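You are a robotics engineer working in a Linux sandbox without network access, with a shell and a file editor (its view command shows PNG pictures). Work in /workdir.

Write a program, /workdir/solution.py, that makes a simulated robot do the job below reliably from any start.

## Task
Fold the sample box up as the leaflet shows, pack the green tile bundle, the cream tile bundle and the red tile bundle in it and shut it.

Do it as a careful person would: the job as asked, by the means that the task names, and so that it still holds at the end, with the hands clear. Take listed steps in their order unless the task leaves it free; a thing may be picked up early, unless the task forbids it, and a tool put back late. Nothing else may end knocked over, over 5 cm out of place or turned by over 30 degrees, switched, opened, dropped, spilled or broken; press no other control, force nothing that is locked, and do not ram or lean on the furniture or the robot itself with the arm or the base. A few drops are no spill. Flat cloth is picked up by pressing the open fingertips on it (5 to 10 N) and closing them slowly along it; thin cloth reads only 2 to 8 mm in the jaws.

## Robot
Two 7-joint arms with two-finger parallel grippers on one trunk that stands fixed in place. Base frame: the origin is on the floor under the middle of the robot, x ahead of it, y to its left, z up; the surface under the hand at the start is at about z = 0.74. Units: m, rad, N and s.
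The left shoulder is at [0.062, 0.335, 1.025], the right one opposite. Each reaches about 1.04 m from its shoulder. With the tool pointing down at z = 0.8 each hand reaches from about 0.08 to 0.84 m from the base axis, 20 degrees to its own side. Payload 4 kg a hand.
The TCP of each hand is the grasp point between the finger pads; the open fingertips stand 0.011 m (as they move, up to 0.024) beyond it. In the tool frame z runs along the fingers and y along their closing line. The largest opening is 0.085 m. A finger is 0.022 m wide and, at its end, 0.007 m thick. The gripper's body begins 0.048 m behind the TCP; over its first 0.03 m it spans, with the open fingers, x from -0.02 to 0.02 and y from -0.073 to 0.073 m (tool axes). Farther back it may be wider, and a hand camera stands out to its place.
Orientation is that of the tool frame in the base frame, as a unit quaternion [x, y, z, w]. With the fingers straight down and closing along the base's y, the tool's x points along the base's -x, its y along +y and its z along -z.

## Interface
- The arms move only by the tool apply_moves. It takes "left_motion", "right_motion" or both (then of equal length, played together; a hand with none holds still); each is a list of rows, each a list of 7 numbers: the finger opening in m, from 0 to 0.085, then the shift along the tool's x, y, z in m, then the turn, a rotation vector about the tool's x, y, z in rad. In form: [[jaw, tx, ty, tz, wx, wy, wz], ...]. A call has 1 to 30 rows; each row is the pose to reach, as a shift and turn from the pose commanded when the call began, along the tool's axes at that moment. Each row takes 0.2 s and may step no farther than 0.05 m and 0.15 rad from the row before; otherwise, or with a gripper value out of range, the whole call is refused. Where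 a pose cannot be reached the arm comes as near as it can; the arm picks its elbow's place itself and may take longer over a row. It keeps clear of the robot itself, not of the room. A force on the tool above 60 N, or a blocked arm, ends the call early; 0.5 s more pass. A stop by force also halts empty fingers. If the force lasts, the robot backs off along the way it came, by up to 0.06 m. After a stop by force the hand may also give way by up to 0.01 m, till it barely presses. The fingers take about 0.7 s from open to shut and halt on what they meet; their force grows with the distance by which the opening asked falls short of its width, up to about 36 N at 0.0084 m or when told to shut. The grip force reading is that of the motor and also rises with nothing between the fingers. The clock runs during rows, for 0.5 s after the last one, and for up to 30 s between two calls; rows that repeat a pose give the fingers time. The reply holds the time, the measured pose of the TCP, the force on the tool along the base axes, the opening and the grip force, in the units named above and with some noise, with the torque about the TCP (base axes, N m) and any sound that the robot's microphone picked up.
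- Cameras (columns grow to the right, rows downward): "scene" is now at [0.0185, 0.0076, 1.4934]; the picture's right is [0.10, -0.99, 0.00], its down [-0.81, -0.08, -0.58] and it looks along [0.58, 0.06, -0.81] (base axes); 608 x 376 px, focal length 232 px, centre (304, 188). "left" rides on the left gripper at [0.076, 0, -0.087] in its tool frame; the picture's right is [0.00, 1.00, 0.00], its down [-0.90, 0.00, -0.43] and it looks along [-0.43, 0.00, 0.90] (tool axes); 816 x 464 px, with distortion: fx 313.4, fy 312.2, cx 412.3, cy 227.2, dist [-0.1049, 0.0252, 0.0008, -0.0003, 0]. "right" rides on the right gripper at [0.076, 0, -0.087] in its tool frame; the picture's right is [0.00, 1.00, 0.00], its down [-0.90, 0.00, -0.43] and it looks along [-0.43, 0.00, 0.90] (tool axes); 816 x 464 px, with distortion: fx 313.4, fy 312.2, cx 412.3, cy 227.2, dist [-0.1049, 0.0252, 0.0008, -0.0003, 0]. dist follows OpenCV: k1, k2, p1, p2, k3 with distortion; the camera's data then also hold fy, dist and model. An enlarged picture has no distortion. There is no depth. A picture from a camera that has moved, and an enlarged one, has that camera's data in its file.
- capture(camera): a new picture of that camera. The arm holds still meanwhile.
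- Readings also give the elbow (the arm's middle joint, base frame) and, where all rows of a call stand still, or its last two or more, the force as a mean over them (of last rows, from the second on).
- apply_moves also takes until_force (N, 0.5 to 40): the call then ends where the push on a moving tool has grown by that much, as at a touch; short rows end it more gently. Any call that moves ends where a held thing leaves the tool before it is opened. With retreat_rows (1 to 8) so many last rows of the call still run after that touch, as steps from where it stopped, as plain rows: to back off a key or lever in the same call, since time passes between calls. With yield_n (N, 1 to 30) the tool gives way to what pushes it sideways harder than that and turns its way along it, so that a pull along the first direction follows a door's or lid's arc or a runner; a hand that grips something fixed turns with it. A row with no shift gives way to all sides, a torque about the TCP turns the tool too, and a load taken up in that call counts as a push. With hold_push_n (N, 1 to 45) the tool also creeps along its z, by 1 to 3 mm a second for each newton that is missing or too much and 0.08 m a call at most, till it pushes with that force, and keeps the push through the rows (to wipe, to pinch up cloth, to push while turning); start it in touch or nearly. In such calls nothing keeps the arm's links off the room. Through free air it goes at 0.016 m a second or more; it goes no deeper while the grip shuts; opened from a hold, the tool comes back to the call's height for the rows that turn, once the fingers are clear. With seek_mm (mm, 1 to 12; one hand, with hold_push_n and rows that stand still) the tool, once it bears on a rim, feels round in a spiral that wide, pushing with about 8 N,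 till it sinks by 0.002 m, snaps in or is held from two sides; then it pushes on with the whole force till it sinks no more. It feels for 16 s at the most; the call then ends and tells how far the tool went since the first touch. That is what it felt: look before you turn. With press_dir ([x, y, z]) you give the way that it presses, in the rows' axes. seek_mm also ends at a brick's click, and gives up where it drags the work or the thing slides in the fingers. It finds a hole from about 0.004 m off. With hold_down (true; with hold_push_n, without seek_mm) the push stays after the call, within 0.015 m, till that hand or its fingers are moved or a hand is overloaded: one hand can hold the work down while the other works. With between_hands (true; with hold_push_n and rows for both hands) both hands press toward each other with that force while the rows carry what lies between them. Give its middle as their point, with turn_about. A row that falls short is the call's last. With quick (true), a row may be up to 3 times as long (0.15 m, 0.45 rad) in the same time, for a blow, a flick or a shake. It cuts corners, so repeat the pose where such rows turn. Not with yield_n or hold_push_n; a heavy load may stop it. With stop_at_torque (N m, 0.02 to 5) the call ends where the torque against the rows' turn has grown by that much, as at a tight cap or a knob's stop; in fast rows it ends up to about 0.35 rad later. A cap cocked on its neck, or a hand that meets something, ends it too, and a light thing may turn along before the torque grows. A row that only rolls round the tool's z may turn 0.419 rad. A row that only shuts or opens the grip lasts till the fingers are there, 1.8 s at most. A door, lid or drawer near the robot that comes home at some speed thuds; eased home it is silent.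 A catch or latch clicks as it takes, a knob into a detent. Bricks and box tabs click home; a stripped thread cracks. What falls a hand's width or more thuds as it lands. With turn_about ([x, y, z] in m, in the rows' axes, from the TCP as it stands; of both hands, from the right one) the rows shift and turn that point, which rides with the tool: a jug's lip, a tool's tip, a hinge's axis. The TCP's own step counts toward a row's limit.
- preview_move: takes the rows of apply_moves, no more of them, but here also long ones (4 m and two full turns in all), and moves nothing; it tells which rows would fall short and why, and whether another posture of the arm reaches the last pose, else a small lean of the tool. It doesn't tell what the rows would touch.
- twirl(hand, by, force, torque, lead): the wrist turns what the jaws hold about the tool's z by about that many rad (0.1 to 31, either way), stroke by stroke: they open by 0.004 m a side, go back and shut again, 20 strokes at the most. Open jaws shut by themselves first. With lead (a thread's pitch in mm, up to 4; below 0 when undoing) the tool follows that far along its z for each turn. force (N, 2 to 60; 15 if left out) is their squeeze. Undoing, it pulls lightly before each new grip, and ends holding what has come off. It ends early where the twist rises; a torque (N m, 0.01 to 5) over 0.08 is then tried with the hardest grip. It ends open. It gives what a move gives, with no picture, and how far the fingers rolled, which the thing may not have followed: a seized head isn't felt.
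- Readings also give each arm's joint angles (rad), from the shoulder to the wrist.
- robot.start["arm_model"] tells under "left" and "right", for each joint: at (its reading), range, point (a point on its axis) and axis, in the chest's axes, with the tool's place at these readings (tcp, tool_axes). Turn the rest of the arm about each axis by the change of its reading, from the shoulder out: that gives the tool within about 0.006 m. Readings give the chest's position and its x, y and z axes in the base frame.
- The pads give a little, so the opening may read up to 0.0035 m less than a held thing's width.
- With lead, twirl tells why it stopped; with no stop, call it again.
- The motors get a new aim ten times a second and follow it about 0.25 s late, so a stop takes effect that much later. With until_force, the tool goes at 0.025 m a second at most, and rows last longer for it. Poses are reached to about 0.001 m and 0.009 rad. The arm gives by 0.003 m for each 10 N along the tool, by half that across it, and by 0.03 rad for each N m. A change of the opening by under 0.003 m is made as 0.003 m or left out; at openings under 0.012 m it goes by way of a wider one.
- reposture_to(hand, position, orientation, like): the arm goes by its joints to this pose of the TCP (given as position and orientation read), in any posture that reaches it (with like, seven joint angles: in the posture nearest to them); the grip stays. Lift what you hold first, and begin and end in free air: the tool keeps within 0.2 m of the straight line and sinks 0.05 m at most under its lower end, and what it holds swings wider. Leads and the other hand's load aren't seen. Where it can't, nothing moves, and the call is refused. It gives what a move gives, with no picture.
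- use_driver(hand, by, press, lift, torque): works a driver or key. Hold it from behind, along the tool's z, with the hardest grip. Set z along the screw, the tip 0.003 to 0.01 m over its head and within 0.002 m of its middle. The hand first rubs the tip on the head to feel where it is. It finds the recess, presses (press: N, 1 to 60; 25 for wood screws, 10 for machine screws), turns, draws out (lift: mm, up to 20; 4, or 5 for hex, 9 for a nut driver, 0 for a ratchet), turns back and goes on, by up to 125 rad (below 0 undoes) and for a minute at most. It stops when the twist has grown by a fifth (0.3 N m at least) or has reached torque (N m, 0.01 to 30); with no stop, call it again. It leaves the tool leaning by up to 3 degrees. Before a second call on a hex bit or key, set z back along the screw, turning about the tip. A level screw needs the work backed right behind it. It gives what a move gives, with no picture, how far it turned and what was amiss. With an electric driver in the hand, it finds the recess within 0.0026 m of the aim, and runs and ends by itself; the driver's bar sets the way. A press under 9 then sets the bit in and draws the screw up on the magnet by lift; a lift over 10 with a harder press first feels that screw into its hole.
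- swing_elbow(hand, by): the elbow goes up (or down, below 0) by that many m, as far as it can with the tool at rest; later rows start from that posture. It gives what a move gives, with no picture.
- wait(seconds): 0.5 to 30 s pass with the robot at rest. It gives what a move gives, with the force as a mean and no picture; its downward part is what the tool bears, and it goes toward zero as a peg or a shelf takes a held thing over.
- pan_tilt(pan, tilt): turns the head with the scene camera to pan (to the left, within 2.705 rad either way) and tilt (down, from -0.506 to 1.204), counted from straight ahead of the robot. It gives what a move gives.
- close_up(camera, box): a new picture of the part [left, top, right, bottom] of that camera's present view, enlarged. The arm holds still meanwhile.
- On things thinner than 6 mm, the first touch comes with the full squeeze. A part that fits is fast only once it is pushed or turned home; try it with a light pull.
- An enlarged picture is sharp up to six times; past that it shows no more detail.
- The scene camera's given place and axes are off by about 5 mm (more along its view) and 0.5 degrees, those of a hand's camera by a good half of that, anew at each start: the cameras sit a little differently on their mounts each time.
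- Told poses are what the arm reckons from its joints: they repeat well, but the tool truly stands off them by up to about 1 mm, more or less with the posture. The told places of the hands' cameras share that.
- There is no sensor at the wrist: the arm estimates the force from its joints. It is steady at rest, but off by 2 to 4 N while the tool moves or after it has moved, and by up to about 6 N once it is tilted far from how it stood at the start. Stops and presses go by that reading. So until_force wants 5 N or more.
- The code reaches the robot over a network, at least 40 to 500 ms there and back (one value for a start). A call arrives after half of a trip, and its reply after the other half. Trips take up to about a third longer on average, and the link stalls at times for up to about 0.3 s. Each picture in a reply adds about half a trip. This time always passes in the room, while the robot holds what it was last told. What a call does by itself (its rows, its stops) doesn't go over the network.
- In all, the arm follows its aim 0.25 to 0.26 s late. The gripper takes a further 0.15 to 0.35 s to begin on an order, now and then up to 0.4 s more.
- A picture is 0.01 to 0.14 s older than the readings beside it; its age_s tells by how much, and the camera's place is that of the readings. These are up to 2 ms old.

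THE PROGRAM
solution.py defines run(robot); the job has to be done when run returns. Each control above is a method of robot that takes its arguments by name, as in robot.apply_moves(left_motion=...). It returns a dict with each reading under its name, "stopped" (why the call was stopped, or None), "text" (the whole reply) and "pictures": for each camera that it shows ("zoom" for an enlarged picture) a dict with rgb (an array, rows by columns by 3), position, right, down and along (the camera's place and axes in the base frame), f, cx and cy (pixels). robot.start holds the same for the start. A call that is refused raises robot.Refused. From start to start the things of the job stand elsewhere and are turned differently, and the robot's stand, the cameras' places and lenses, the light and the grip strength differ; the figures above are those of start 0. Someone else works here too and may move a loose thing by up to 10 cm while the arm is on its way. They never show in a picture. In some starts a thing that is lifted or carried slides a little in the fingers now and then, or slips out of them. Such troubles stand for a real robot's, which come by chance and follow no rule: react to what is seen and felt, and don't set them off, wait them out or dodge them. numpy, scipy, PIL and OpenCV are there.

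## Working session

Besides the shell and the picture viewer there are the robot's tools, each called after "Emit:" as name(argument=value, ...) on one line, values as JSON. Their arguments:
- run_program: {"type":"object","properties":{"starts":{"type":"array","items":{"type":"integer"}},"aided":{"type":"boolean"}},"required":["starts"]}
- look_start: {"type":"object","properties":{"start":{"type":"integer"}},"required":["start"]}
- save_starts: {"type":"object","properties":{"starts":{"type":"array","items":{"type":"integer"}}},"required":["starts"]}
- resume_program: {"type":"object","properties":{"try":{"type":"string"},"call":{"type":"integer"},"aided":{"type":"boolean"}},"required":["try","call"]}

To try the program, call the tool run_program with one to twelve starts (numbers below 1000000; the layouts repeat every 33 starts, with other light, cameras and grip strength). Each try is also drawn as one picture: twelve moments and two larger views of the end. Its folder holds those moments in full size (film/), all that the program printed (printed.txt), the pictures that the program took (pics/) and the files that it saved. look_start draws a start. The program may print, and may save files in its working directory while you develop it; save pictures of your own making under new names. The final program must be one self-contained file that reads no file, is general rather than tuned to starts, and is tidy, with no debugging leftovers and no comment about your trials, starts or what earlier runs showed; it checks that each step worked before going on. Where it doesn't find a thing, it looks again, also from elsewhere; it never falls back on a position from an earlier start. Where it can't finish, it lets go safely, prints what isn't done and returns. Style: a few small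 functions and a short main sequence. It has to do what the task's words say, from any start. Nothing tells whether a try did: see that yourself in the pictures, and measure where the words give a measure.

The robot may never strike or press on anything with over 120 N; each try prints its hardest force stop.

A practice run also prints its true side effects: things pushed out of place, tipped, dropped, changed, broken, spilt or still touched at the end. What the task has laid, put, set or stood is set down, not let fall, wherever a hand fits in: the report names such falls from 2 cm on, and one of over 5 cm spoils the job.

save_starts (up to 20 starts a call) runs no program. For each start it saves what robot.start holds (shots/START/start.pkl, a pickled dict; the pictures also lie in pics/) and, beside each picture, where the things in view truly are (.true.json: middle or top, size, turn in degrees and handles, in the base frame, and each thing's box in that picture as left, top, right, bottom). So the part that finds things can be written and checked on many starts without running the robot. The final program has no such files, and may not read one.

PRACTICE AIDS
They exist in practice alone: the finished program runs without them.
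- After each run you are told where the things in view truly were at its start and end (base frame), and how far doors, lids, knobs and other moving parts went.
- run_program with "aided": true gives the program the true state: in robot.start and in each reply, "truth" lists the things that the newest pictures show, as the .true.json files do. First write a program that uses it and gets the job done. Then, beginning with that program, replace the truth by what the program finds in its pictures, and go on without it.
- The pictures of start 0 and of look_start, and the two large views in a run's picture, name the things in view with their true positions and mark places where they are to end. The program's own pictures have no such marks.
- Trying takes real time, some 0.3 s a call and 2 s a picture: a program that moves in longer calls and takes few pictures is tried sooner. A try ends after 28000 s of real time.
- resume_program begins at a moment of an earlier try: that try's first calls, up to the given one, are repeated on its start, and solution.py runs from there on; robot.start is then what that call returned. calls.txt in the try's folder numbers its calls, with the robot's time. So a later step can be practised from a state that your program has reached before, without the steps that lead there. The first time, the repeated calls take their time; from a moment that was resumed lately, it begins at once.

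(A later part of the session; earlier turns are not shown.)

```bash
cd /workdir; cat build.sh; wc -l src/*; cat src/1_move.py
```

```text
#!/bin/bash
# build.sh final | build.sh [extra main]
cd /workdir/src
if [ "$1" = final ]; then cat [1-9]_*.py | grep -v '^ *log(' > ../solution.py; else cat [1-9]_*.py dbg.py $@ > ../solution.py; fi
python -m py_compile ../solution.py; python -m pyflakes ../solution.py 2>/dev/null; wc -l ../solution.py
  287 src/1_move.py
  213 src/2_see.py
  242 src/3_tiles.py
  416 src/4_fold.py
   41 src/dbg.py
   11 src/x1.py
 1210 total
"""Folds a flat sample box as its leaflet shows, packs three tile bundles in it and shuts it.

Lengths are in mm. Headings and turns are in radians, all other angles in degrees.
"""
import re

import cv2
import numpy as np
from scipy.spatial.transform import Rotation

UP = np.array([0.0, 0.0, 1.0])
TOOL_DOWN = np.diag([1.0, -1.0, -1.0])
SIDE = {"left": 1, "right": -1}
SHOULDER = {h: np.array([62.0, 335.0 * s, 1025.0]) for h, s in SIDE.items()}
TABLE_Z = 740.0
OPEN = 85.0

# The blank, measured from the middle of its floor to the middle of the card's thickness.
A, B = np.eye(3)[:2]
HALF = 1.4
SIDE_HINGE, EAR_HINGE, END_HINGE, WING_HINGE = 81.5, 83.2, 86.5, 77.0
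WALL, LID, WING, FLAP = 51.3, 162.8, 45.0, 43.4
HALF_OUTLINE = [(78, -193), (80, -141), (122, -141), (131, -121), (132.8, -83), (132.8, 83), (131, 121), (122, 141),
                (78.5, 141), (89.5, 146.5), (109.5, 166.5), (122, 191.5), (122, 280), (77, 295), (73, 300.6), (61, 344)]
OUTLINE = np.array([(a, b, 2) for a, b in HALF_OUTLINE] + [(-a, b, 2) for a, b in HALF_OUTLINE[::-1]], float)
TILE, TILE_HEIGHT = 48.0, 18.0

# Colours, as weights on brightness, warmth and redness.
CARD = np.array([0.0, 1.0, 0.5])
TILES = {"green": np.array([0.0, 0.45, -2.0]), "cream": np.array([0.5, 0.0, 0.0]), "red": np.array([0.0, -0.6, 1.2])}


class Trouble(Exception):
    """A step that could not be done."""


def unit(v):
    v = np.asarray(v, float)
    return v / np.linalg.norm(v)


def sin(deg):
    return np.sin(np.radians(deg))


def cos(deg):
    return np.cos(np.radians(deg))


def tan(deg):
    return np.tan(np.radians(deg))


def rising(out, angle):
    """The way a panel points that lay along `out` and has been folded up by an angle."""
    return out * cos(angle) + UP * sin(angle)


def finger_reach(jaw):
    """How far the fingertips stand beyond the TCP at an opening."""
    return np.sqrt(57.5 ** 2 - (jaw / 2 - 5.5) ** 2) - 33.2


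# ---------------------------------------------------------------- Moving


class Pose:
    """A hand: the point between its fingertips, its axes and its opening."""

    def __init__(self, tip, axes, jaw):
        self.tip, self.axes, self.jaw = np.asarray(tip, float), axes, float(jaw)

    @classmethod
    def of(cls, tip, along, camera, jaw=0.0):
        z = unit(along)
        x = unit(camera - z * np.dot(camera, z))
        return cls(tip, np.column_stack([x, np.cross(z, x), z]), jaw)

    @property
    def tcp(self):
        return self.tip - self.axes[:, 2] * finger_reach(self.jaw)

    def moved(self, by):
        return Pose(self.tip + by, self.axes, self.jaw)

    def back(self, by):
        return self.moved(-by * self.axes[:, 2])

    def raised(self, height):
        return self.moved(UP * (TABLE_Z + height - self.tip[2]))

    def opened(self, jaw):
        """The same TCP with another opening."""
        return Pose(self.tcp + self.axes[:, 2] * finger_reach(jaw), self.axes, jaw)


def lean_and_spin(axes, near):
    """Axes as a lean from straight down and a spin about the vertical, taken nearest to a given spin."""
    pivot = np.cross(-UP, axes[:, 2])
    size = np.linalg.norm(pivot)
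    lean = pivot * (np.arctan2(size, -axes[2, 2]) / size if size > 1e-9 else 0.0)
    x = Rotation.from_rotvec(-lean).apply(axes[:, 0])
    return np.array([lean[0], lean[1], near + (np.arctan2(x[1], x[0]) - near + np.pi) % (2 * np.pi) - np.pi])


def axes_from(turn):
    return (Rotation.from_rotvec([turn[0], turn[1], 0]) * Rotation.from_rotvec([0, 0, turn[2]])).as_matrix() @ TOOL_DOWN


class Arms:
    """Moves the hands through poses in the base frame (mm), keeping track of what was commanded."""

    def __init__(self, robot):
        self.robot, self.reply = robot, robot.start
        self.aim, self.spin, self.clicks = {}, {}, 0
        for hand in SIDE:
            self.aim[hand] = self.measured(hand, min(OPEN, self.width(hand)))
            reach = self.aim[hand].tip - SHOULDER[hand]
            self.spin[hand] = np.arctan2(reach[1], reach[0]) - SIDE[hand] * self.reply[hand + "_joint angles"][6]

    def width(self, hand):
        return 1000 * self.reply[hand + "_gripper_width"]

    def measured(self, hand, jaw=None):
        jaw = self.aim[hand].jaw if jaw is None else jaw
        axes = Rotation.from_quat(self.reply[hand + "_orientation"]).as_matrix()
        return Pose(1000 * np.array(self.reply[hand + "_position"]) + axes[:, 2] * finger_reach(jaw), axes, jaw)

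    def rows(self, hand, way, step, turn):
        """Cuts a way into short rows; the hand spins the way round that its wrist allows."""
        here, rows = self.aim[hand], []
        start = lean_and_spin(here.axes, self.spin[hand])
        for goal in way:
            end = lean_and_spin(goal.axes, -0.45 * SIDE[hand])
            angle = 1.06 * np.linalg.norm(end - start)
            count = max(1, int(np.ceil(max((np.linalg.norm(goal.tcp - here.tcp) + 12 * angle) / step, angle / turn) - 1e-6)))
            for k in np.arange(1, count + 1) / count:
                between = start + k * (end - start)
                jaw = here.jaw + k * (goal.jaw - here.jaw)
                rows.append((Pose(here.tip + k * (goal.tip - here.tip), axes_from(between), jaw), between[2]))
            here, start = goal, end
        return rows

    def send(self, rows, **options):
        for hand, part in rows.items():
            base = self.aim[hand]
            options[hand + "_motion"] = [
                [pose.jaw / 1000, *(base.axes.T @ (pose.tcp - base.tcp) / 1000).tolist(),
                 *Rotation.from_matrix(base.axes.T @ pose.axes).as_rotvec().tolist()] for pose, _ in part]
        self.reply = self.robot.apply_moves(**options)
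        for hand, part in rows.items():
            self.aim[hand], self.spin[hand] = part[-1]
        self.clicks += self.reply["text"].count("click")
        stopped = self.reply["stopped"]
        short = [hand for hand in rows if hand + " hand out of reach" in self.reply["text"]]
        if stopped:
            for hand in SIDE:
                self.aim[hand] = self.measured(hand)
        log(self, None if stopped or short else False)
        for hand in short:
            if np.linalg.norm(self.measured(hand).tip - self.aim[hand].tip) > 3:
                self.aim[hand] = self.measured(hand)
                raise Trouble(f"the {hand} hand can't reach its place")
        return stopped

    def move(self, ways, step=45.0, turn=0.145, carrying=False, **options):
        """Plays the ways of one or both hands together; returns why it stopped early, if it did."""
        rows = {hand: self.rows(hand, way, step, turn) for hand, way in ways.items()}
        count = max(map(len, rows.values()))
        rows = {hand: part + part[-1:] * (count - len(part)) for hand, part in rows.items()}
        first = 0
        while first < count:
            last = min(count, first + 30)
            for hand, part in rows.items():
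                swing = [Rotation.from_matrix(self.aim[hand].axes.T @ p.axes).magnitude() for p, _ in part[first:last]]
                last = min([last] + [first + k for k, angle in enumerate(swing) if angle > 2.7])
            aims = dict(self.aim)
            stopped = self.send({hand: part[first:last] for hand, part in rows.items()}, **options)
            if stopped and "left the tool" in stopped and not carrying:
                first += int(re.search(r"row (\d+)", self.reply["text"]).group(1))
                rest = {hand: [pose for pose, _ in part[min(first, count - 1):]] for hand, part in rows.items()}
                return self.move({**{hand: [aim] for hand, aim in aims.items()}, **rest}, step, turn, **options)
            if stopped and not carrying and "until_force" not in options:
                raise Trouble(f"a hand was stopped: {stopped}")
            if stopped:
                return stopped
            first = last
        return None

    def go(self, hand, *way, **options):
        return self.move({hand: way}, **options)

    def wait(self, seconds):
        self.reply = self.robot.wait(seconds=seconds)

    def look(self, camera):
        return self.robot.capture(camera=camera)["pictures"][camera]


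class Frame:
    """The box's own axes: a across it, away from the robot, b towards the lid, z up from the table (mm)."""

    def __init__(self, x, y, heading):
        self.place = np.array([x, y, heading], float)
        b = np.array([np.cos(heading), np.sin(heading), 0.0])
        self.lid_side = 1 if b[1] > 0 else -1
        self.axes = np.column_stack([self.lid_side * np.cross(b, UP), b, UP])
        self.origin = np.array([x, y, TABLE_Z])

    def point(self, p):
        return self.origin + np.asarray(p, float) @ self.axes.T

    def shifted(self, by):
        return Frame(*self.point(by)[:2], self.place[2])

    def local(self, p):
        return (np.asarray(p, float) - self.origin) @ self.axes

    def pose(self, p, along=(0, 0, -1), camera=(1, 0, 0), jaw=0.0):
        """The hand with its fingertips at p, pointing along a way, with its camera to one side."""
        return Pose.of(self.point(p), self.axes @ along, self.axes @ camera, jaw)


def hands(box):
    """The hand at the front wall's end of the box and the one at the lid's end."""
    return ("right", "left") if box.lid_side > 0 else ("left", "right")


def within_reach(hand, pose):
    return np.linalg.norm(pose.tcp - 310 * pose.axes[:, 2] - SHOULDER[hand]) < 700


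def lift_clear(arms, *names, height=110.0):
    arms.move({hand: [arms.aim[hand].raised(max(height, arms.aim[hand].tip[2] - TABLE_Z))] for hand in names})


def step_aside(arms, *names):
    """Takes hands off to the sides, out of the head camera's view."""
    lift_clear(arms, *names, height=100)
    arms.move({hand: [Pose.of([260, 600 * SIDE[hand], TABLE_Z + 230], -UP, np.array([1.0, 0, 0]), arms.aim[hand].jaw)]
               for hand in names})


def press(arms, hand, box, spot, along=-UP, camera=A, depth=12.0):
    """Holds the card down with a fingertip; the arm gives outwards under load, so it aims inwards."""
    touch = box.pose(spot, along, camera)
    arms.go(hand, touch.raised(max(80.0, arms.aim[hand].tip[2] - TABLE_Z)), touch.moved(7 * UP))
    inwards = unit((SHOULDER[hand] - touch.tip) * [1, 1, 0])
    arms.go(hand, touch, touch.moved(depth * (0.37 * inwards - UP)), step=4)


def release(arms, hand, height=90.0):
    here = arms.measured(hand)
    arms.go(hand, here.moved(2 * UP), here.moved(10 * UP), step=3)
    arms.go(hand, here.raised(height))


def feel(arms, hand, pose, way, reach=14.0):
    """Goes to a pose and on along a way till something holds the finger back; returns how far it got."""
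    for beyond in np.arange(1.0, reach, 3.0):
        arms.go(hand, pose.moved(beyond * way), step=5)
        got = np.dot(arms.measured(hand).tip - pose.tip, way)
        if got < beyond - 2.0:
            log(arms, f"felt {got:.1f}")
            return got
    raise Trouble("the card's edge is not where it should be")


def pinch(arms, hand, ready, grip, what, thickness=2 * HALF):
    """Goes from an open pose clear of a panel to a grip on it, and checks what the fingers hold."""
    for _ in range(3):
        arms.go(hand, ready, ready, ready)
        arms.go(hand, grip.opened(ready.jaw), step=30)
        arms.go(hand, *[grip.opened(jaw) for jaw in np.arange(ready.jaw - 16, 6, -16)], grip, grip, grip, grip)
        if arms.width(hand) > thickness + 2:
            arms.go(hand, grip, grip, grip)
        log(arms, f"pinched {what} {arms.width(hand):.1f}")
        if thickness - 1.8 < arms.width(hand) < thickness + 3:
            return
        arms.go(hand, *[grip.opened(ready.jaw)] * 4)
    raise Trouble(f"the {what} is not between the fingers")


def let_go(arms, hand, jaw=36.0, height=100.0):
    here = arms.measured(hand)
    arms.go(hand, here.opened(jaw / 2), here.opened(jaw), here.opened(jaw), here.opened(jaw))
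    lift_clear(arms, hand, height=height)
```

```bash
cd /workdir; cat src/2_see.py
```

```text
# ---------------------------------------------------------------- Seeing


def project(picture, points):
    """Pixels of points given in mm, and whether the picture shows them."""
    q = (points / 1000 - picture["position"]) @ np.array([picture["right"], picture["down"], picture["along"]]).T
    depth = np.maximum(q[..., 2], 1e-3)
    x, y = q[..., 0] / depth, q[..., 1] / depth
    r = np.minimum(x * x + y * y, 4.0)
    if picture.get("dist") is not None:
        k1, k2, p1, p2, k3 = picture["dist"]
        gain = 1 + k1 * r + k2 * r ** 2 + k3 * r ** 3
        x, y = x * gain + 2 * p1 * x * y + p2 * (r + 2 * x * x), y * gain + p1 * (r + 2 * y * y) + 2 * p2 * x * y
    u, v = picture["f"] * x + picture["cx"] - 0.5, picture.get("fy", picture["f"]) * y + picture["cy"] - 0.5
    height, width = picture["rgb"].shape[:2]
    return u, v, (r < 4) & (u > 1) & (u < width - 2) & (v > 1) & (v < height - 2)


def colours(picture, points):
    """Brightness, warmth and redness (as logarithms) at a grid of points; NaN where they are not seen."""
    u, v, seen = project(picture, points)
    rgb = cv2.remap(picture["rgb"].astype(np.float32), u.astype(np.float32), v.astype(np.float32), cv2.INTER_LINEAR)
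    red, green, blue = np.moveaxis(np.log(rgb + 12), -1, 0)
    return np.where(seen[..., None], np.stack([green, (red + green) / 2 - blue, red - green], -1), np.nan)


def grid(xs, ys, z=0.0):
    return np.stack([*np.meshgrid(xs, ys, indexing="ij"), np.full((len(xs), len(ys)), TABLE_Z + z)], -1)


def contrast(picture, points, normals, weights, depth):
    """How much more of a colour there is just inside points of an outline than just outside."""
    steps = np.array([-1, -0.66, -0.33, 0.33, 0.66, 1])[:, None, None] * depth
    values = colours(picture, points + steps * normals) @ weights
    return values[:3].mean(0) - values[3:].mean(0)


def best_place(score, place, steps):
    """Climbs from a place (x, y, heading) to where a score is highest."""
    place, steps = np.array(place, float), np.array(steps, float)
    moves = np.vstack([np.zeros(3), np.eye(3), -np.eye(3)])
    for _ in range(80):
        best = np.argmax([score(place + move * steps) for move in moves])
        place += moves[best] * steps
        steps /= 2 if best == 0 else 1
        if steps[0] < 0.2:
            break
    return place


def rim(corners, spacing):
    """Points along a polygon that runs anticlockwise, with their outward normals."""
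    points, normals = [], []
    for start, end in zip(corners, np.roll(corners, -1, 0)):
        count = int(np.linalg.norm(end - start) / spacing)
        points += [start + (end - start) * k / (count + 1) for k in range(1, count + 1)]
        normals += [np.cross(unit(end - start), UP)] * count
    return np.array(points), np.array(normals)


def spot_blank(picture):
    """Where the flat blank's shape best matches the card's colour."""
    xs, ys = np.arange(-100, 1300, 6.0), np.arange(-760, 760, 6.0)
    warmth = colours(picture, grid(xs, ys)) @ CARD
    table = np.nanpercentile(warmth[np.ix_((xs > 450) & (xs < 800), abs(ys) < 550)], 35)
    card = np.nan_to_num(np.clip(warmth - table, 0, 0.3)).astype(np.float32)
    found = []
    for heading in np.radians(np.arange(1.5, 360, 3)):
        shape = np.zeros((129, 129), np.float32)
        cv2.fillPoly(shape, [np.round(Frame(0, 0, heading).point(OUTLINE)[:, 1::-1] / 6 + 64).astype(np.int32)], 1)
        border = cv2.dilate(shape, np.ones((9, 9))) - shape
        match = cv2.matchTemplate(card, shape / shape.sum() - border / border.sum(), cv2.TM_CCORR)
        _, score, _, (j, i) = cv2.minMaxLoc(match)
        found.append((score, xs[i + 64], ys[j + 64], (heading + np.pi) % (2 * np.pi) - np.pi))
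    return Frame(*max(found)[1:])


def fit_blank(pictures, guess):
    """Fits the blank's outline to pictures; returns its place and the share of the outline that shows an edge."""
    points, normals = rim(OUTLINE, 6)

    def edges(place, depth):
        box = Frame(*place)
        found = [contrast(picture, box.point(points), normals @ box.axes.T, CARD, depth) for picture in pictures]
        return np.clip(np.concatenate(found), -0.05, 0.3)

    place = guess.place
    for depth in (30, 12, 5):
        place = best_place(lambda p: np.nansum(edges(p, depth)), place, (depth / 3, depth / 3, depth / 600))
    seen = edges(place, 6)
    return Frame(*place), np.sum(seen > 0.08) / max(40, np.sum(np.isfinite(seen)))


def table_edge(pictures):
    """The x at which the bright table top ends towards the robot, or None."""
    xs = np.arange(250, 620, 1.0)
    light = np.hstack([colours(picture, grid(xs, np.arange(-480, 480, 8.0)))[..., 0] for picture in pictures])
    drop = light[8:] - light[:-8]
    known = np.isfinite(drop).sum(1)
    share = np.sum(drop > 0.15, 1) / np.maximum(known, 20)
    rows = np.flatnonzero(share > 0.5)
    return xs[rows[-1]] + 1 if len(rows) else None


class TableMap:
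    """The table top as a picture shows it, in colours counted from those of the bare wood."""

    def __init__(self, picture, edge):
        self.picture = picture
        self.xs, self.ys = np.arange(edge - 60, 1020, 4.0), np.arange(-680, 680, 4.0)
        tones = colours(picture, grid(self.xs, self.ys, TILE_HEIGHT))
        self.tones = np.nan_to_num(tones - np.nanmedian(tones[20:100, 40:-40], (0, 1)), nan=-2)
        light, warmth, redness = np.moveaxis(cv2.blur(self.tones, (3, 3)), -1, 0)
        self.level = ((-0.3 < light) & (light < 0.17) & (warmth > -0.13) & (abs(redness - 0.05) < 0.15)).astype(float)

    def is_flat(self, spot):
        """Whether there is nothing but wood or flat card round a spot."""
        return self.level[np.ix_(abs(self.xs - spot[0]) < 55, abs(self.ys - spot[1]) < 55)].mean() > 0.97

    def spot_tile(self, colour):
        """The place of the patch of a tile's colour that stands out most from the wood or card round it, or None."""
        ring = np.zeros((33, 33))
        cv2.circle(ring, (16, 16), 13, 1, 4)
        share = cv2.filter2D(self.level, -1, ring / ring.sum(), borderType=cv2.BORDER_CONSTANT)
        value = np.clip(self.tones @ TILES[colour], -0.3, 0.5)
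        around = cv2.filter2D(value * self.level, -1, ring / ring.sum()) / np.maximum(share, 0.1)
        around += 3 * cv2.filter2D(np.maximum(value, 0) * (1 - self.level) * (self.tones[..., 0] > 0), -1, ring / ring.sum())
        score = (cv2.blur(value, (11, 11)) - around) * np.clip((share - 0.45) / 0.3, 0, 1)
        found = []
        while len(found) < 5 and score.max() > 0.07:
            i, j = np.unravel_index(np.argmax(score), score.shape)
            place, clearness = fit_tile(self.picture, colour, (self.xs[i], self.ys[j]), 24)
            found.append((score[i, j] + 2 * clearness, *place))
            score[max(0, i - 12):i + 13, max(0, j - 12):j + 13] = 0
        return np.array(max(found)[1:]) if found and max(found)[0] > 0.32 else None


def fit_tile(picture, colour, guess, span=40):
    """Fits a tile's outline near a guess; returns its place (x, y, turn) and the contrast of its two weakest sides."""
    points, normals = rim(np.array([(1, -1, 0), (1, 1, 0), (-1, 1, 0), (-1, -1, 0)]) * TILE / 2, 3)
    beside_label = abs(points).min(1, initial=99, where=[True, True, False]) > 11
    points, normals = points[beside_label], normals[beside_label]

    def sides(place, depth):
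        turn = Rotation.from_rotvec(place[2] * UP)
        outline, out = turn.apply(points) + [*place[:2], TABLE_Z], turn.apply(normals)
        flank_seen = np.sum(out * (1000 * np.array(picture["position"]) - outline), 1) > 0
        outline[:, 2] += TILE_HEIGHT * ~(flank_seen & (colour != "cream"))
        return np.clip(np.nan_to_num(contrast(picture, outline, out, TILES[colour], depth)), -0.05, 0.4).reshape(4, -1).mean(1)

    offsets = np.arange(-span, span + 1, 8)
    place = max(([guess[0] + x, guess[1] + y, turn] for x in offsets for y in offsets for turn in np.radians(range(0, 90, 18))),
                key=lambda p: sides(p, 12).sum())
    for depth in (8, 3):
        place = best_place(lambda p: sides(p, depth).sum(), place, (2, 2, 0.08))
    return place, np.sort(sides(place, 6))[:2].mean()


def lid_slope(picture, box):
    """How much farther the lid's far edge seems to lie at the front than at its hinge; a shut lid shows none."""
    across = np.arange(40.0, 220.0)
    points = box.point([[(a, b, WALL + 2 * HALF) for a in across] for b in (-60, -50, -40, 40, 50, 60)])
    warmth = (colours(picture, points) @ CARD).reshape(2, 3, -1).mean(1)
    card = warmth > np.nanmedian(warmth[1, -60:]) + 0.12
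    front, rear = [across[row].max(initial=0) for row in card]
    return front - rear if rear else np.inf


class Table:
    """What has been seen of the table: its front edge, its free room and the tiles' places."""

    def __init__(self, arms):
        self.arms, self.edge, self.map, self.tiles = arms, None, None, {}
        arms.robot.pan_tilt(pan=0.0, tilt=0.92)

    def nearest_other(self, colour, spot):
        return min(np.linalg.norm(place[:2] - spot[:2]) for name, place in self.tiles.items() if name != colour)

    def views(self):
        """Pictures of the table: from the head and, as long as more are wanted, from above with each hand."""
        step_aside(self.arms, *SIDE)
        yield self.arms.look("scene")
        for hand, side in SIDE.items():
            for y in (380, 120):
                above = Pose.of([480, side * y, TABLE_Z + 270], [0.5, 0, -1], UP, OPEN)
                self.arms.go(hand, above)
                yield self.arms.look(hand)
            step_aside(self.arms, hand)

    def survey(self, colours_wanted, blank_wanted=False):
        """Looks till the things wanted are found; returns the blank's place if that is among them."""
        missing, box, self.map = list(colours_wanted), None, None
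        for picture in self.views():
            self.edge = self.edge or table_edge([picture])
            if self.edge is None:
                continue
            seen = TableMap(picture, self.edge)
            self.map = self.map or seen
            for colour in list(missing):
                place = seen.spot_tile(colour)
                if place is not None:
                    missing.remove(colour)
                    if colour not in self.tiles or np.linalg.norm(place[:2] - self.tiles[colour][:2]) > 30:
                        self.tiles[colour] = place
            if blank_wanted and box is None:
                fitted, share = fit_blank([picture], spot_blank(picture))
                box = fitted if share > 0.6 else None
            log(self.arms, f"survey edge {self.edge} {box and box.place} {self.tiles}")
            if not missing and (box or not blank_wanted):
                return box
        raise Trouble("can't find the " + (f"{missing[0]} tile bundle" if missing else "flat box"))
```

```bash
cd /workdir; cat src/3_tiles.py
```

```text
# ---------------------------------------------------------------- Tiles


def tile_grip(hand, place, box=None):
    """The open hand round a tile; it leans back as far as it must to reach it."""
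    spot = np.array([*place[:2], TABLE_Z])
    outwards = unit((spot - SHOULDER[hand]) * [1, 1, 0])
    ways = [np.array([np.cos(turn), np.sin(turn), 0]) for turn in place[2] + np.pi / 2 * np.arange(4)]
    if box and in_tray(box, place):
        from_middle = spot - box.origin
        ways = sorted(ways, key=lambda way: -abs(way @ from_middle))[:2]
        spot[2] += 2 * HALF
    ahead = max(ways, key=lambda way: way @ outwards)
    for lean in range(0, 46, 5):
        grip = Pose.of(spot + max(7, 2 + 11 * sin(lean)) * UP, ahead * sin(lean) - UP * cos(lean), ahead, 74)
        if within_reach(hand, grip) and within_reach(hand, grip.back(90)):
            break
    return grip


def in_tray(box, place):
    return max(abs(box.local([*place[:2], 0])[:2])) < 75


def hover_over_tile(arms, table, colour, box):
    """Brings a hand over a tile and looks at it from there till it lies right under it; returns that hand."""
    for _ in range(7):
        guess = table.tiles[colour]
        hand = "left" if guess[1] > 0 else "right"
        if box and in_tray(box, guess):
            hand = min(SIDE, key=lambda name: np.linalg.norm(arms.aim[name].tip[:2] - guess[:2]))
        other, = set(SIDE) - {hand}
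        if abs(arms.aim[other].tip[1]) < 590:
            step_aside(arms, other)
        above = tile_grip(hand, guess, box).back(90)
        arms.go(hand, above.raised(max(above.tip[2], arms.aim[hand].tip[2]) - TABLE_Z), above)
        place, clearness = fit_tile(arms.look(hand), colour, guess)
        log(arms, f"{colour} {place} {clearness:.2f}")
        if clearness < 0.1 or table.nearest_other(colour, place) < 30:
            table.survey([colour])
            continue
        table.tiles[colour] = place
        if np.linalg.norm(place[:2] - guess[:2]) < 20:
            return hand
    raise Trouble(f"can't get a good look at the {colour} tile bundle")


def grasp_tile(arms, hand, grip):
    """Takes a tile by two opposite sides; if that fails, the hand goes back up, open."""
    arms.go(hand, grip.back(70), grip.back(25))
    if not arms.go(hand, grip, until_force=12):
        closed = Pose(grip.tip, grip.axes, 38)
        arms.go(hand, Pose(grip.tip, grip.axes, 56), closed, closed, closed, closed)
        log(arms, f"grasped {arms.width(hand):.1f}")
        if abs(arms.width(hand) - TILE + 1) < 4:
            return True
    arms.go(hand, *[arms.aim[hand].opened(grip.jaw)] * 3, grip.back(90))
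    return False


def set_down(arms, hand, goal):
    """Lowers a held tile till it stands, lets go of it and rises."""
    arms.go(hand, goal.moved(-2 * UP), until_force=10, carrying=True)
    free = arms.measured(hand)
    arms.go(hand, *[Pose(free.tip + UP, free.axes, TILE + 10)] * 4)
    lift_clear(arms, hand, height=97)


def carry_tile(arms, hand, goal, box):
    """Carries a tile low over the table, and higher over the box, and sets it down; returns where it was left."""
    start = arms.aim[hand]

    def at(share):
        tip = start.tip + share * (goal.tip - start.tip)
        a, b, _ = box.local(tip) if box else (np.inf, 0, 0)
        lift = np.interp(max(abs(a) - 83, abs(b - 121) - 209), [50, 90], [64, 26])
        return Pose(tip + lift * UP, goal.axes, goal.jaw)

    way = [at(share) for share in np.linspace(0, 1, 2 + int(np.linalg.norm(goal.tip - start.tip) / 25))]
    if arms.go(hand, Pose(way[0].tip, start.axes, start.jaw), *way, goal.moved(24 * UP), step=26, carrying=True):
        log(arms, f"carry stopped {arms.width(hand):.1f}")
        arms.wait(1)
        goal = arms.aim[hand].moved(UP * (goal.tip[2] - arms.aim[hand].tip[2]))
    if arms.width(hand) > TILE - 5:
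        set_down(arms, hand, goal)
    else:
        lift_clear(arms, hand, height=97)
    return np.array([*goal.tip[:2], np.arctan2(goal.axes[1, 1], goal.axes[0, 1])])


def move_tile(arms, table, colour, is_placed, destination, box=None):
    """Moves a tile till it is seen to lie well; destination gives the hand's pose for setting it down."""
    for _ in range(7):
        hand = hover_over_tile(arms, table, colour, box)
        if is_placed(table.tiles[colour]):
            return
        grip = tile_grip(hand, table.tiles[colour], box)
        goal = destination(hand, Pose(grip.tip, grip.axes, 38))
        if grasp_tile(arms, hand, grip):
            table.tiles[colour] = carry_tile(arms, hand, goal, box)
    raise Trouble(f"the {colour} tile bundle could not be moved")


def parking(table, colour, hand, grip, room):
    """The grip at the nearest free spot that is easy to reach and has enough room."""
    spots = [np.array([x, y * SIDE[hand]]) for x in np.arange(table.edge + 70, 730, 15) for y in range(200, 560, 15)]
    for spot in sorted(spots, key=lambda spot: np.linalg.norm(spot - grip.tip[:2])):
        if (within_reach(hand, Pose([*spot, TABLE_Z + 150], TOOL_DOWN, 0)) and table.map.is_flat(spot)
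                and table.nearest_other(colour, spot) > 105 and room(spot) > 15):
            return Pose([*spot, grip.tip[2]], grip.axes, grip.jaw)
    raise Trouble(f"there is no free spot for the {colour} tile bundle")


def work_room(box, spot):
    """How far a tile at a spot is outside the room that the hands need round the box."""
    a, b, _ = box.local([*spot[:2], 0])
    return min(outside_blank(box, spot) - 68, max(abs(a) - 112, abs(b - 75) - 475))


def outside_blank(box, spot):
    return -cv2.pointPolygonTest(OUTLINE[:, :2].astype(np.float32), box.local([*spot[:2], 0])[:2].tolist(), True)


def clear_tiles(arms, table, path):
    """Parks the tiles that lie on the blank's path or in the hands' way; returns whether there were any."""
    def room(spot):
        return min(work_room(path[-1], spot), *[outside_blank(box, spot) - 48 for box in path])

    in_the_way = [colour for colour in TILES if room(table.tiles[colour]) < 0]
    for colour in in_the_way:
        move_tile(arms, table, colour, lambda place: room(place) > 0,
                  lambda hand, grip: parking(table, colour, hand, grip, room))
    return bool(in_the_way)


def pack_tile(arms, table, box, colour):
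    """Packs a tile: two lie side by side and the third behind them, clear of where the wings and flap come down."""
    def is_packed(place):
        a, b, _ = box.local([*place[:2], 0])
        turn = place[2] - box.place[2]
        return max(abs(a), abs(b - 7)) + TILE / 2 * (abs(np.cos(turn)) + abs(np.sin(turn))) < 72

    def destination(hand, grip):
        if grip.axes[2, 2] > -0.999:
            return parking(table, colour, hand, grip, lambda spot: work_room(box, spot))
        crosswise = B if hand == hands(box)[0] else -B
        spot, camera = {"green": ((30, -22), A), "cream": ((-30, -22), A), "red": ((0, 41), crosswise)}[colour]
        return box.pose([*spot, 7 + 2 * HALF], camera=camera, jaw=grip.jaw)

    move_tile(arms, table, colour, is_packed, destination, box)


def pack_tiles(arms, table, box):
    table.survey(TILES)
    for colour in TILES:
        pack_tile(arms, table, box, colour)
    step_aside(arms, *SIDE)


# ---------------------------------------------------------------- Bringing the blank to the table's edge


def corner_fingers(box, sides, edge, gap=0.0, lift=0.0):
    """A fingertip in a corner at each end of the blank, on its far (1) or near (-1) side."""
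    poses = {}
    for hand, side, (a, b), end in zip(hands(box), sides, ((85.5, -153), (80, 305)), (-1, 1)):
        lean = 16 if side > 0 else 0
        spot = np.array([side * (a + lean / 20 + gap), b + end * gap, 6.5 * sin(lean) + lift])
        spot[2] += np.interp(box.point(spot)[0] - edge, [20, 35], [1.3, -0.7])
        poses[hand] = box.pose(spot, A * sin(lean) - UP * cos(lean), -end * B)
    return poses


def next_slide(box, goal, edge):
    """Where to slide the blank next, and from which sides: away from the back, square to the edge, up to the edge."""
    turn = abs(goal.place[2] - box.place[2])
    if turn < 0.05 and abs(goal.place[1] - box.place[1]) < 15:
        return goal, (1, 1) if box.place[0] > goal.place[0] - 10 else (-1, -1)
    front_x, middle_x, lid_x = box.point([(-85, -153, 0), (0, 70, 0), (-80, 305, 0)])[:, 0]
    spare = min(front_x, lid_x) - edge - 50
    if spare > 30:
        return box.shifted(-spare * A), (1, 1)
    x = max(goal.place[0] + 20, middle_x - 90 * turn)
    return Frame(x, *goal.place[1:]), (1, -1) if front_x > lid_x else (-1, 1)


def between(start, goal):
    return [Frame(*(start.place + share * (goal.place - start.place))) for share in np.linspace(0, 1, 11)]


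def slide_path(box, goal, edge):
    path = [box]
    while not np.allclose(path[-1].place, goal.place) and len(path) < 50:
        path += between(path[-1], next_slide(path[-1], goal, edge)[0])
    return path + [goal]


def slide_blank(arms, start, goal, sides, edge):
    def through(*places, **options):
        poses = [corner_fingers(box, sides, edge, gap, lift) for box, gap, lift in places]
        arms.move({hand: [pose[hand] for pose in poses] for hand in SIDE}, **options)

    through((start, 15, 90), (start, 15, 9))
    through((start, 15, 0), (start, 0, 0), step=6)
    through(*[(box, 0, 0) for box in between(start, goal)], step=8)
    through((goal, 6, 1), (goal, 8, 70), step=25)
    log(arms, f"slid {sides} {goal.place}")


def look_at_blank(arms, guess, sides, edge):
    """Looks at both ends of the blank with the hands; returns its place (or None) and that of the table's edge."""
    lift_clear(arms, *SIDE)
    arms.move({hand: [pose] for hand, pose in corner_fingers(guess, sides, edge, 15, 125).items()})
    pictures = [arms.look(hand) for hand in SIDE]
    box, share = fit_blank(pictures, guess)
    near_edge = table_edge(pictures)
    log(arms, f"blank {box.place[:2]} {np.degrees(box.place[2]):.1f} {share:.2f} edge {near_edge}")
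    in_place = share > 0.6 and np.linalg.norm(box.origin - guess.origin) < 45
    return box if in_place else None, near_edge if near_edge and abs(near_edge - edge) < 30 else edge


def lay_out_blank(arms, table):
    """Lays the blank along the table's edge with one side over it, so that a finger can get under that side."""
    box = reached = None
    for _ in range(14):
        box = box or table.survey(TILES, blank_wanted=True)
        goal = reached or Frame(table.edge + 90, -70 * box.lid_side, np.pi / 2 * box.lid_side)
        if clear_tiles(arms, table, slide_path(box, goal, table.edge)):
            box = None
            continue
        box, table.edge = look_at_blank(arms, box, next_slide(box, goal, table.edge)[1], table.edge)
        if box and reached and np.all(abs(box.place - reached.place) < [9, 9, 0.025]):
            return reached
        reached = None
        if box:
            goal = Frame(table.edge + 90, *goal.place[1:])
            target, sides = next_slide(box, goal, table.edge)
            slide_blank(arms, box, target, sides, table.edge)
            box, reached = target, goal if target is goal else None
    raise Trouble("the flat box could not be brought to the table's edge")
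```

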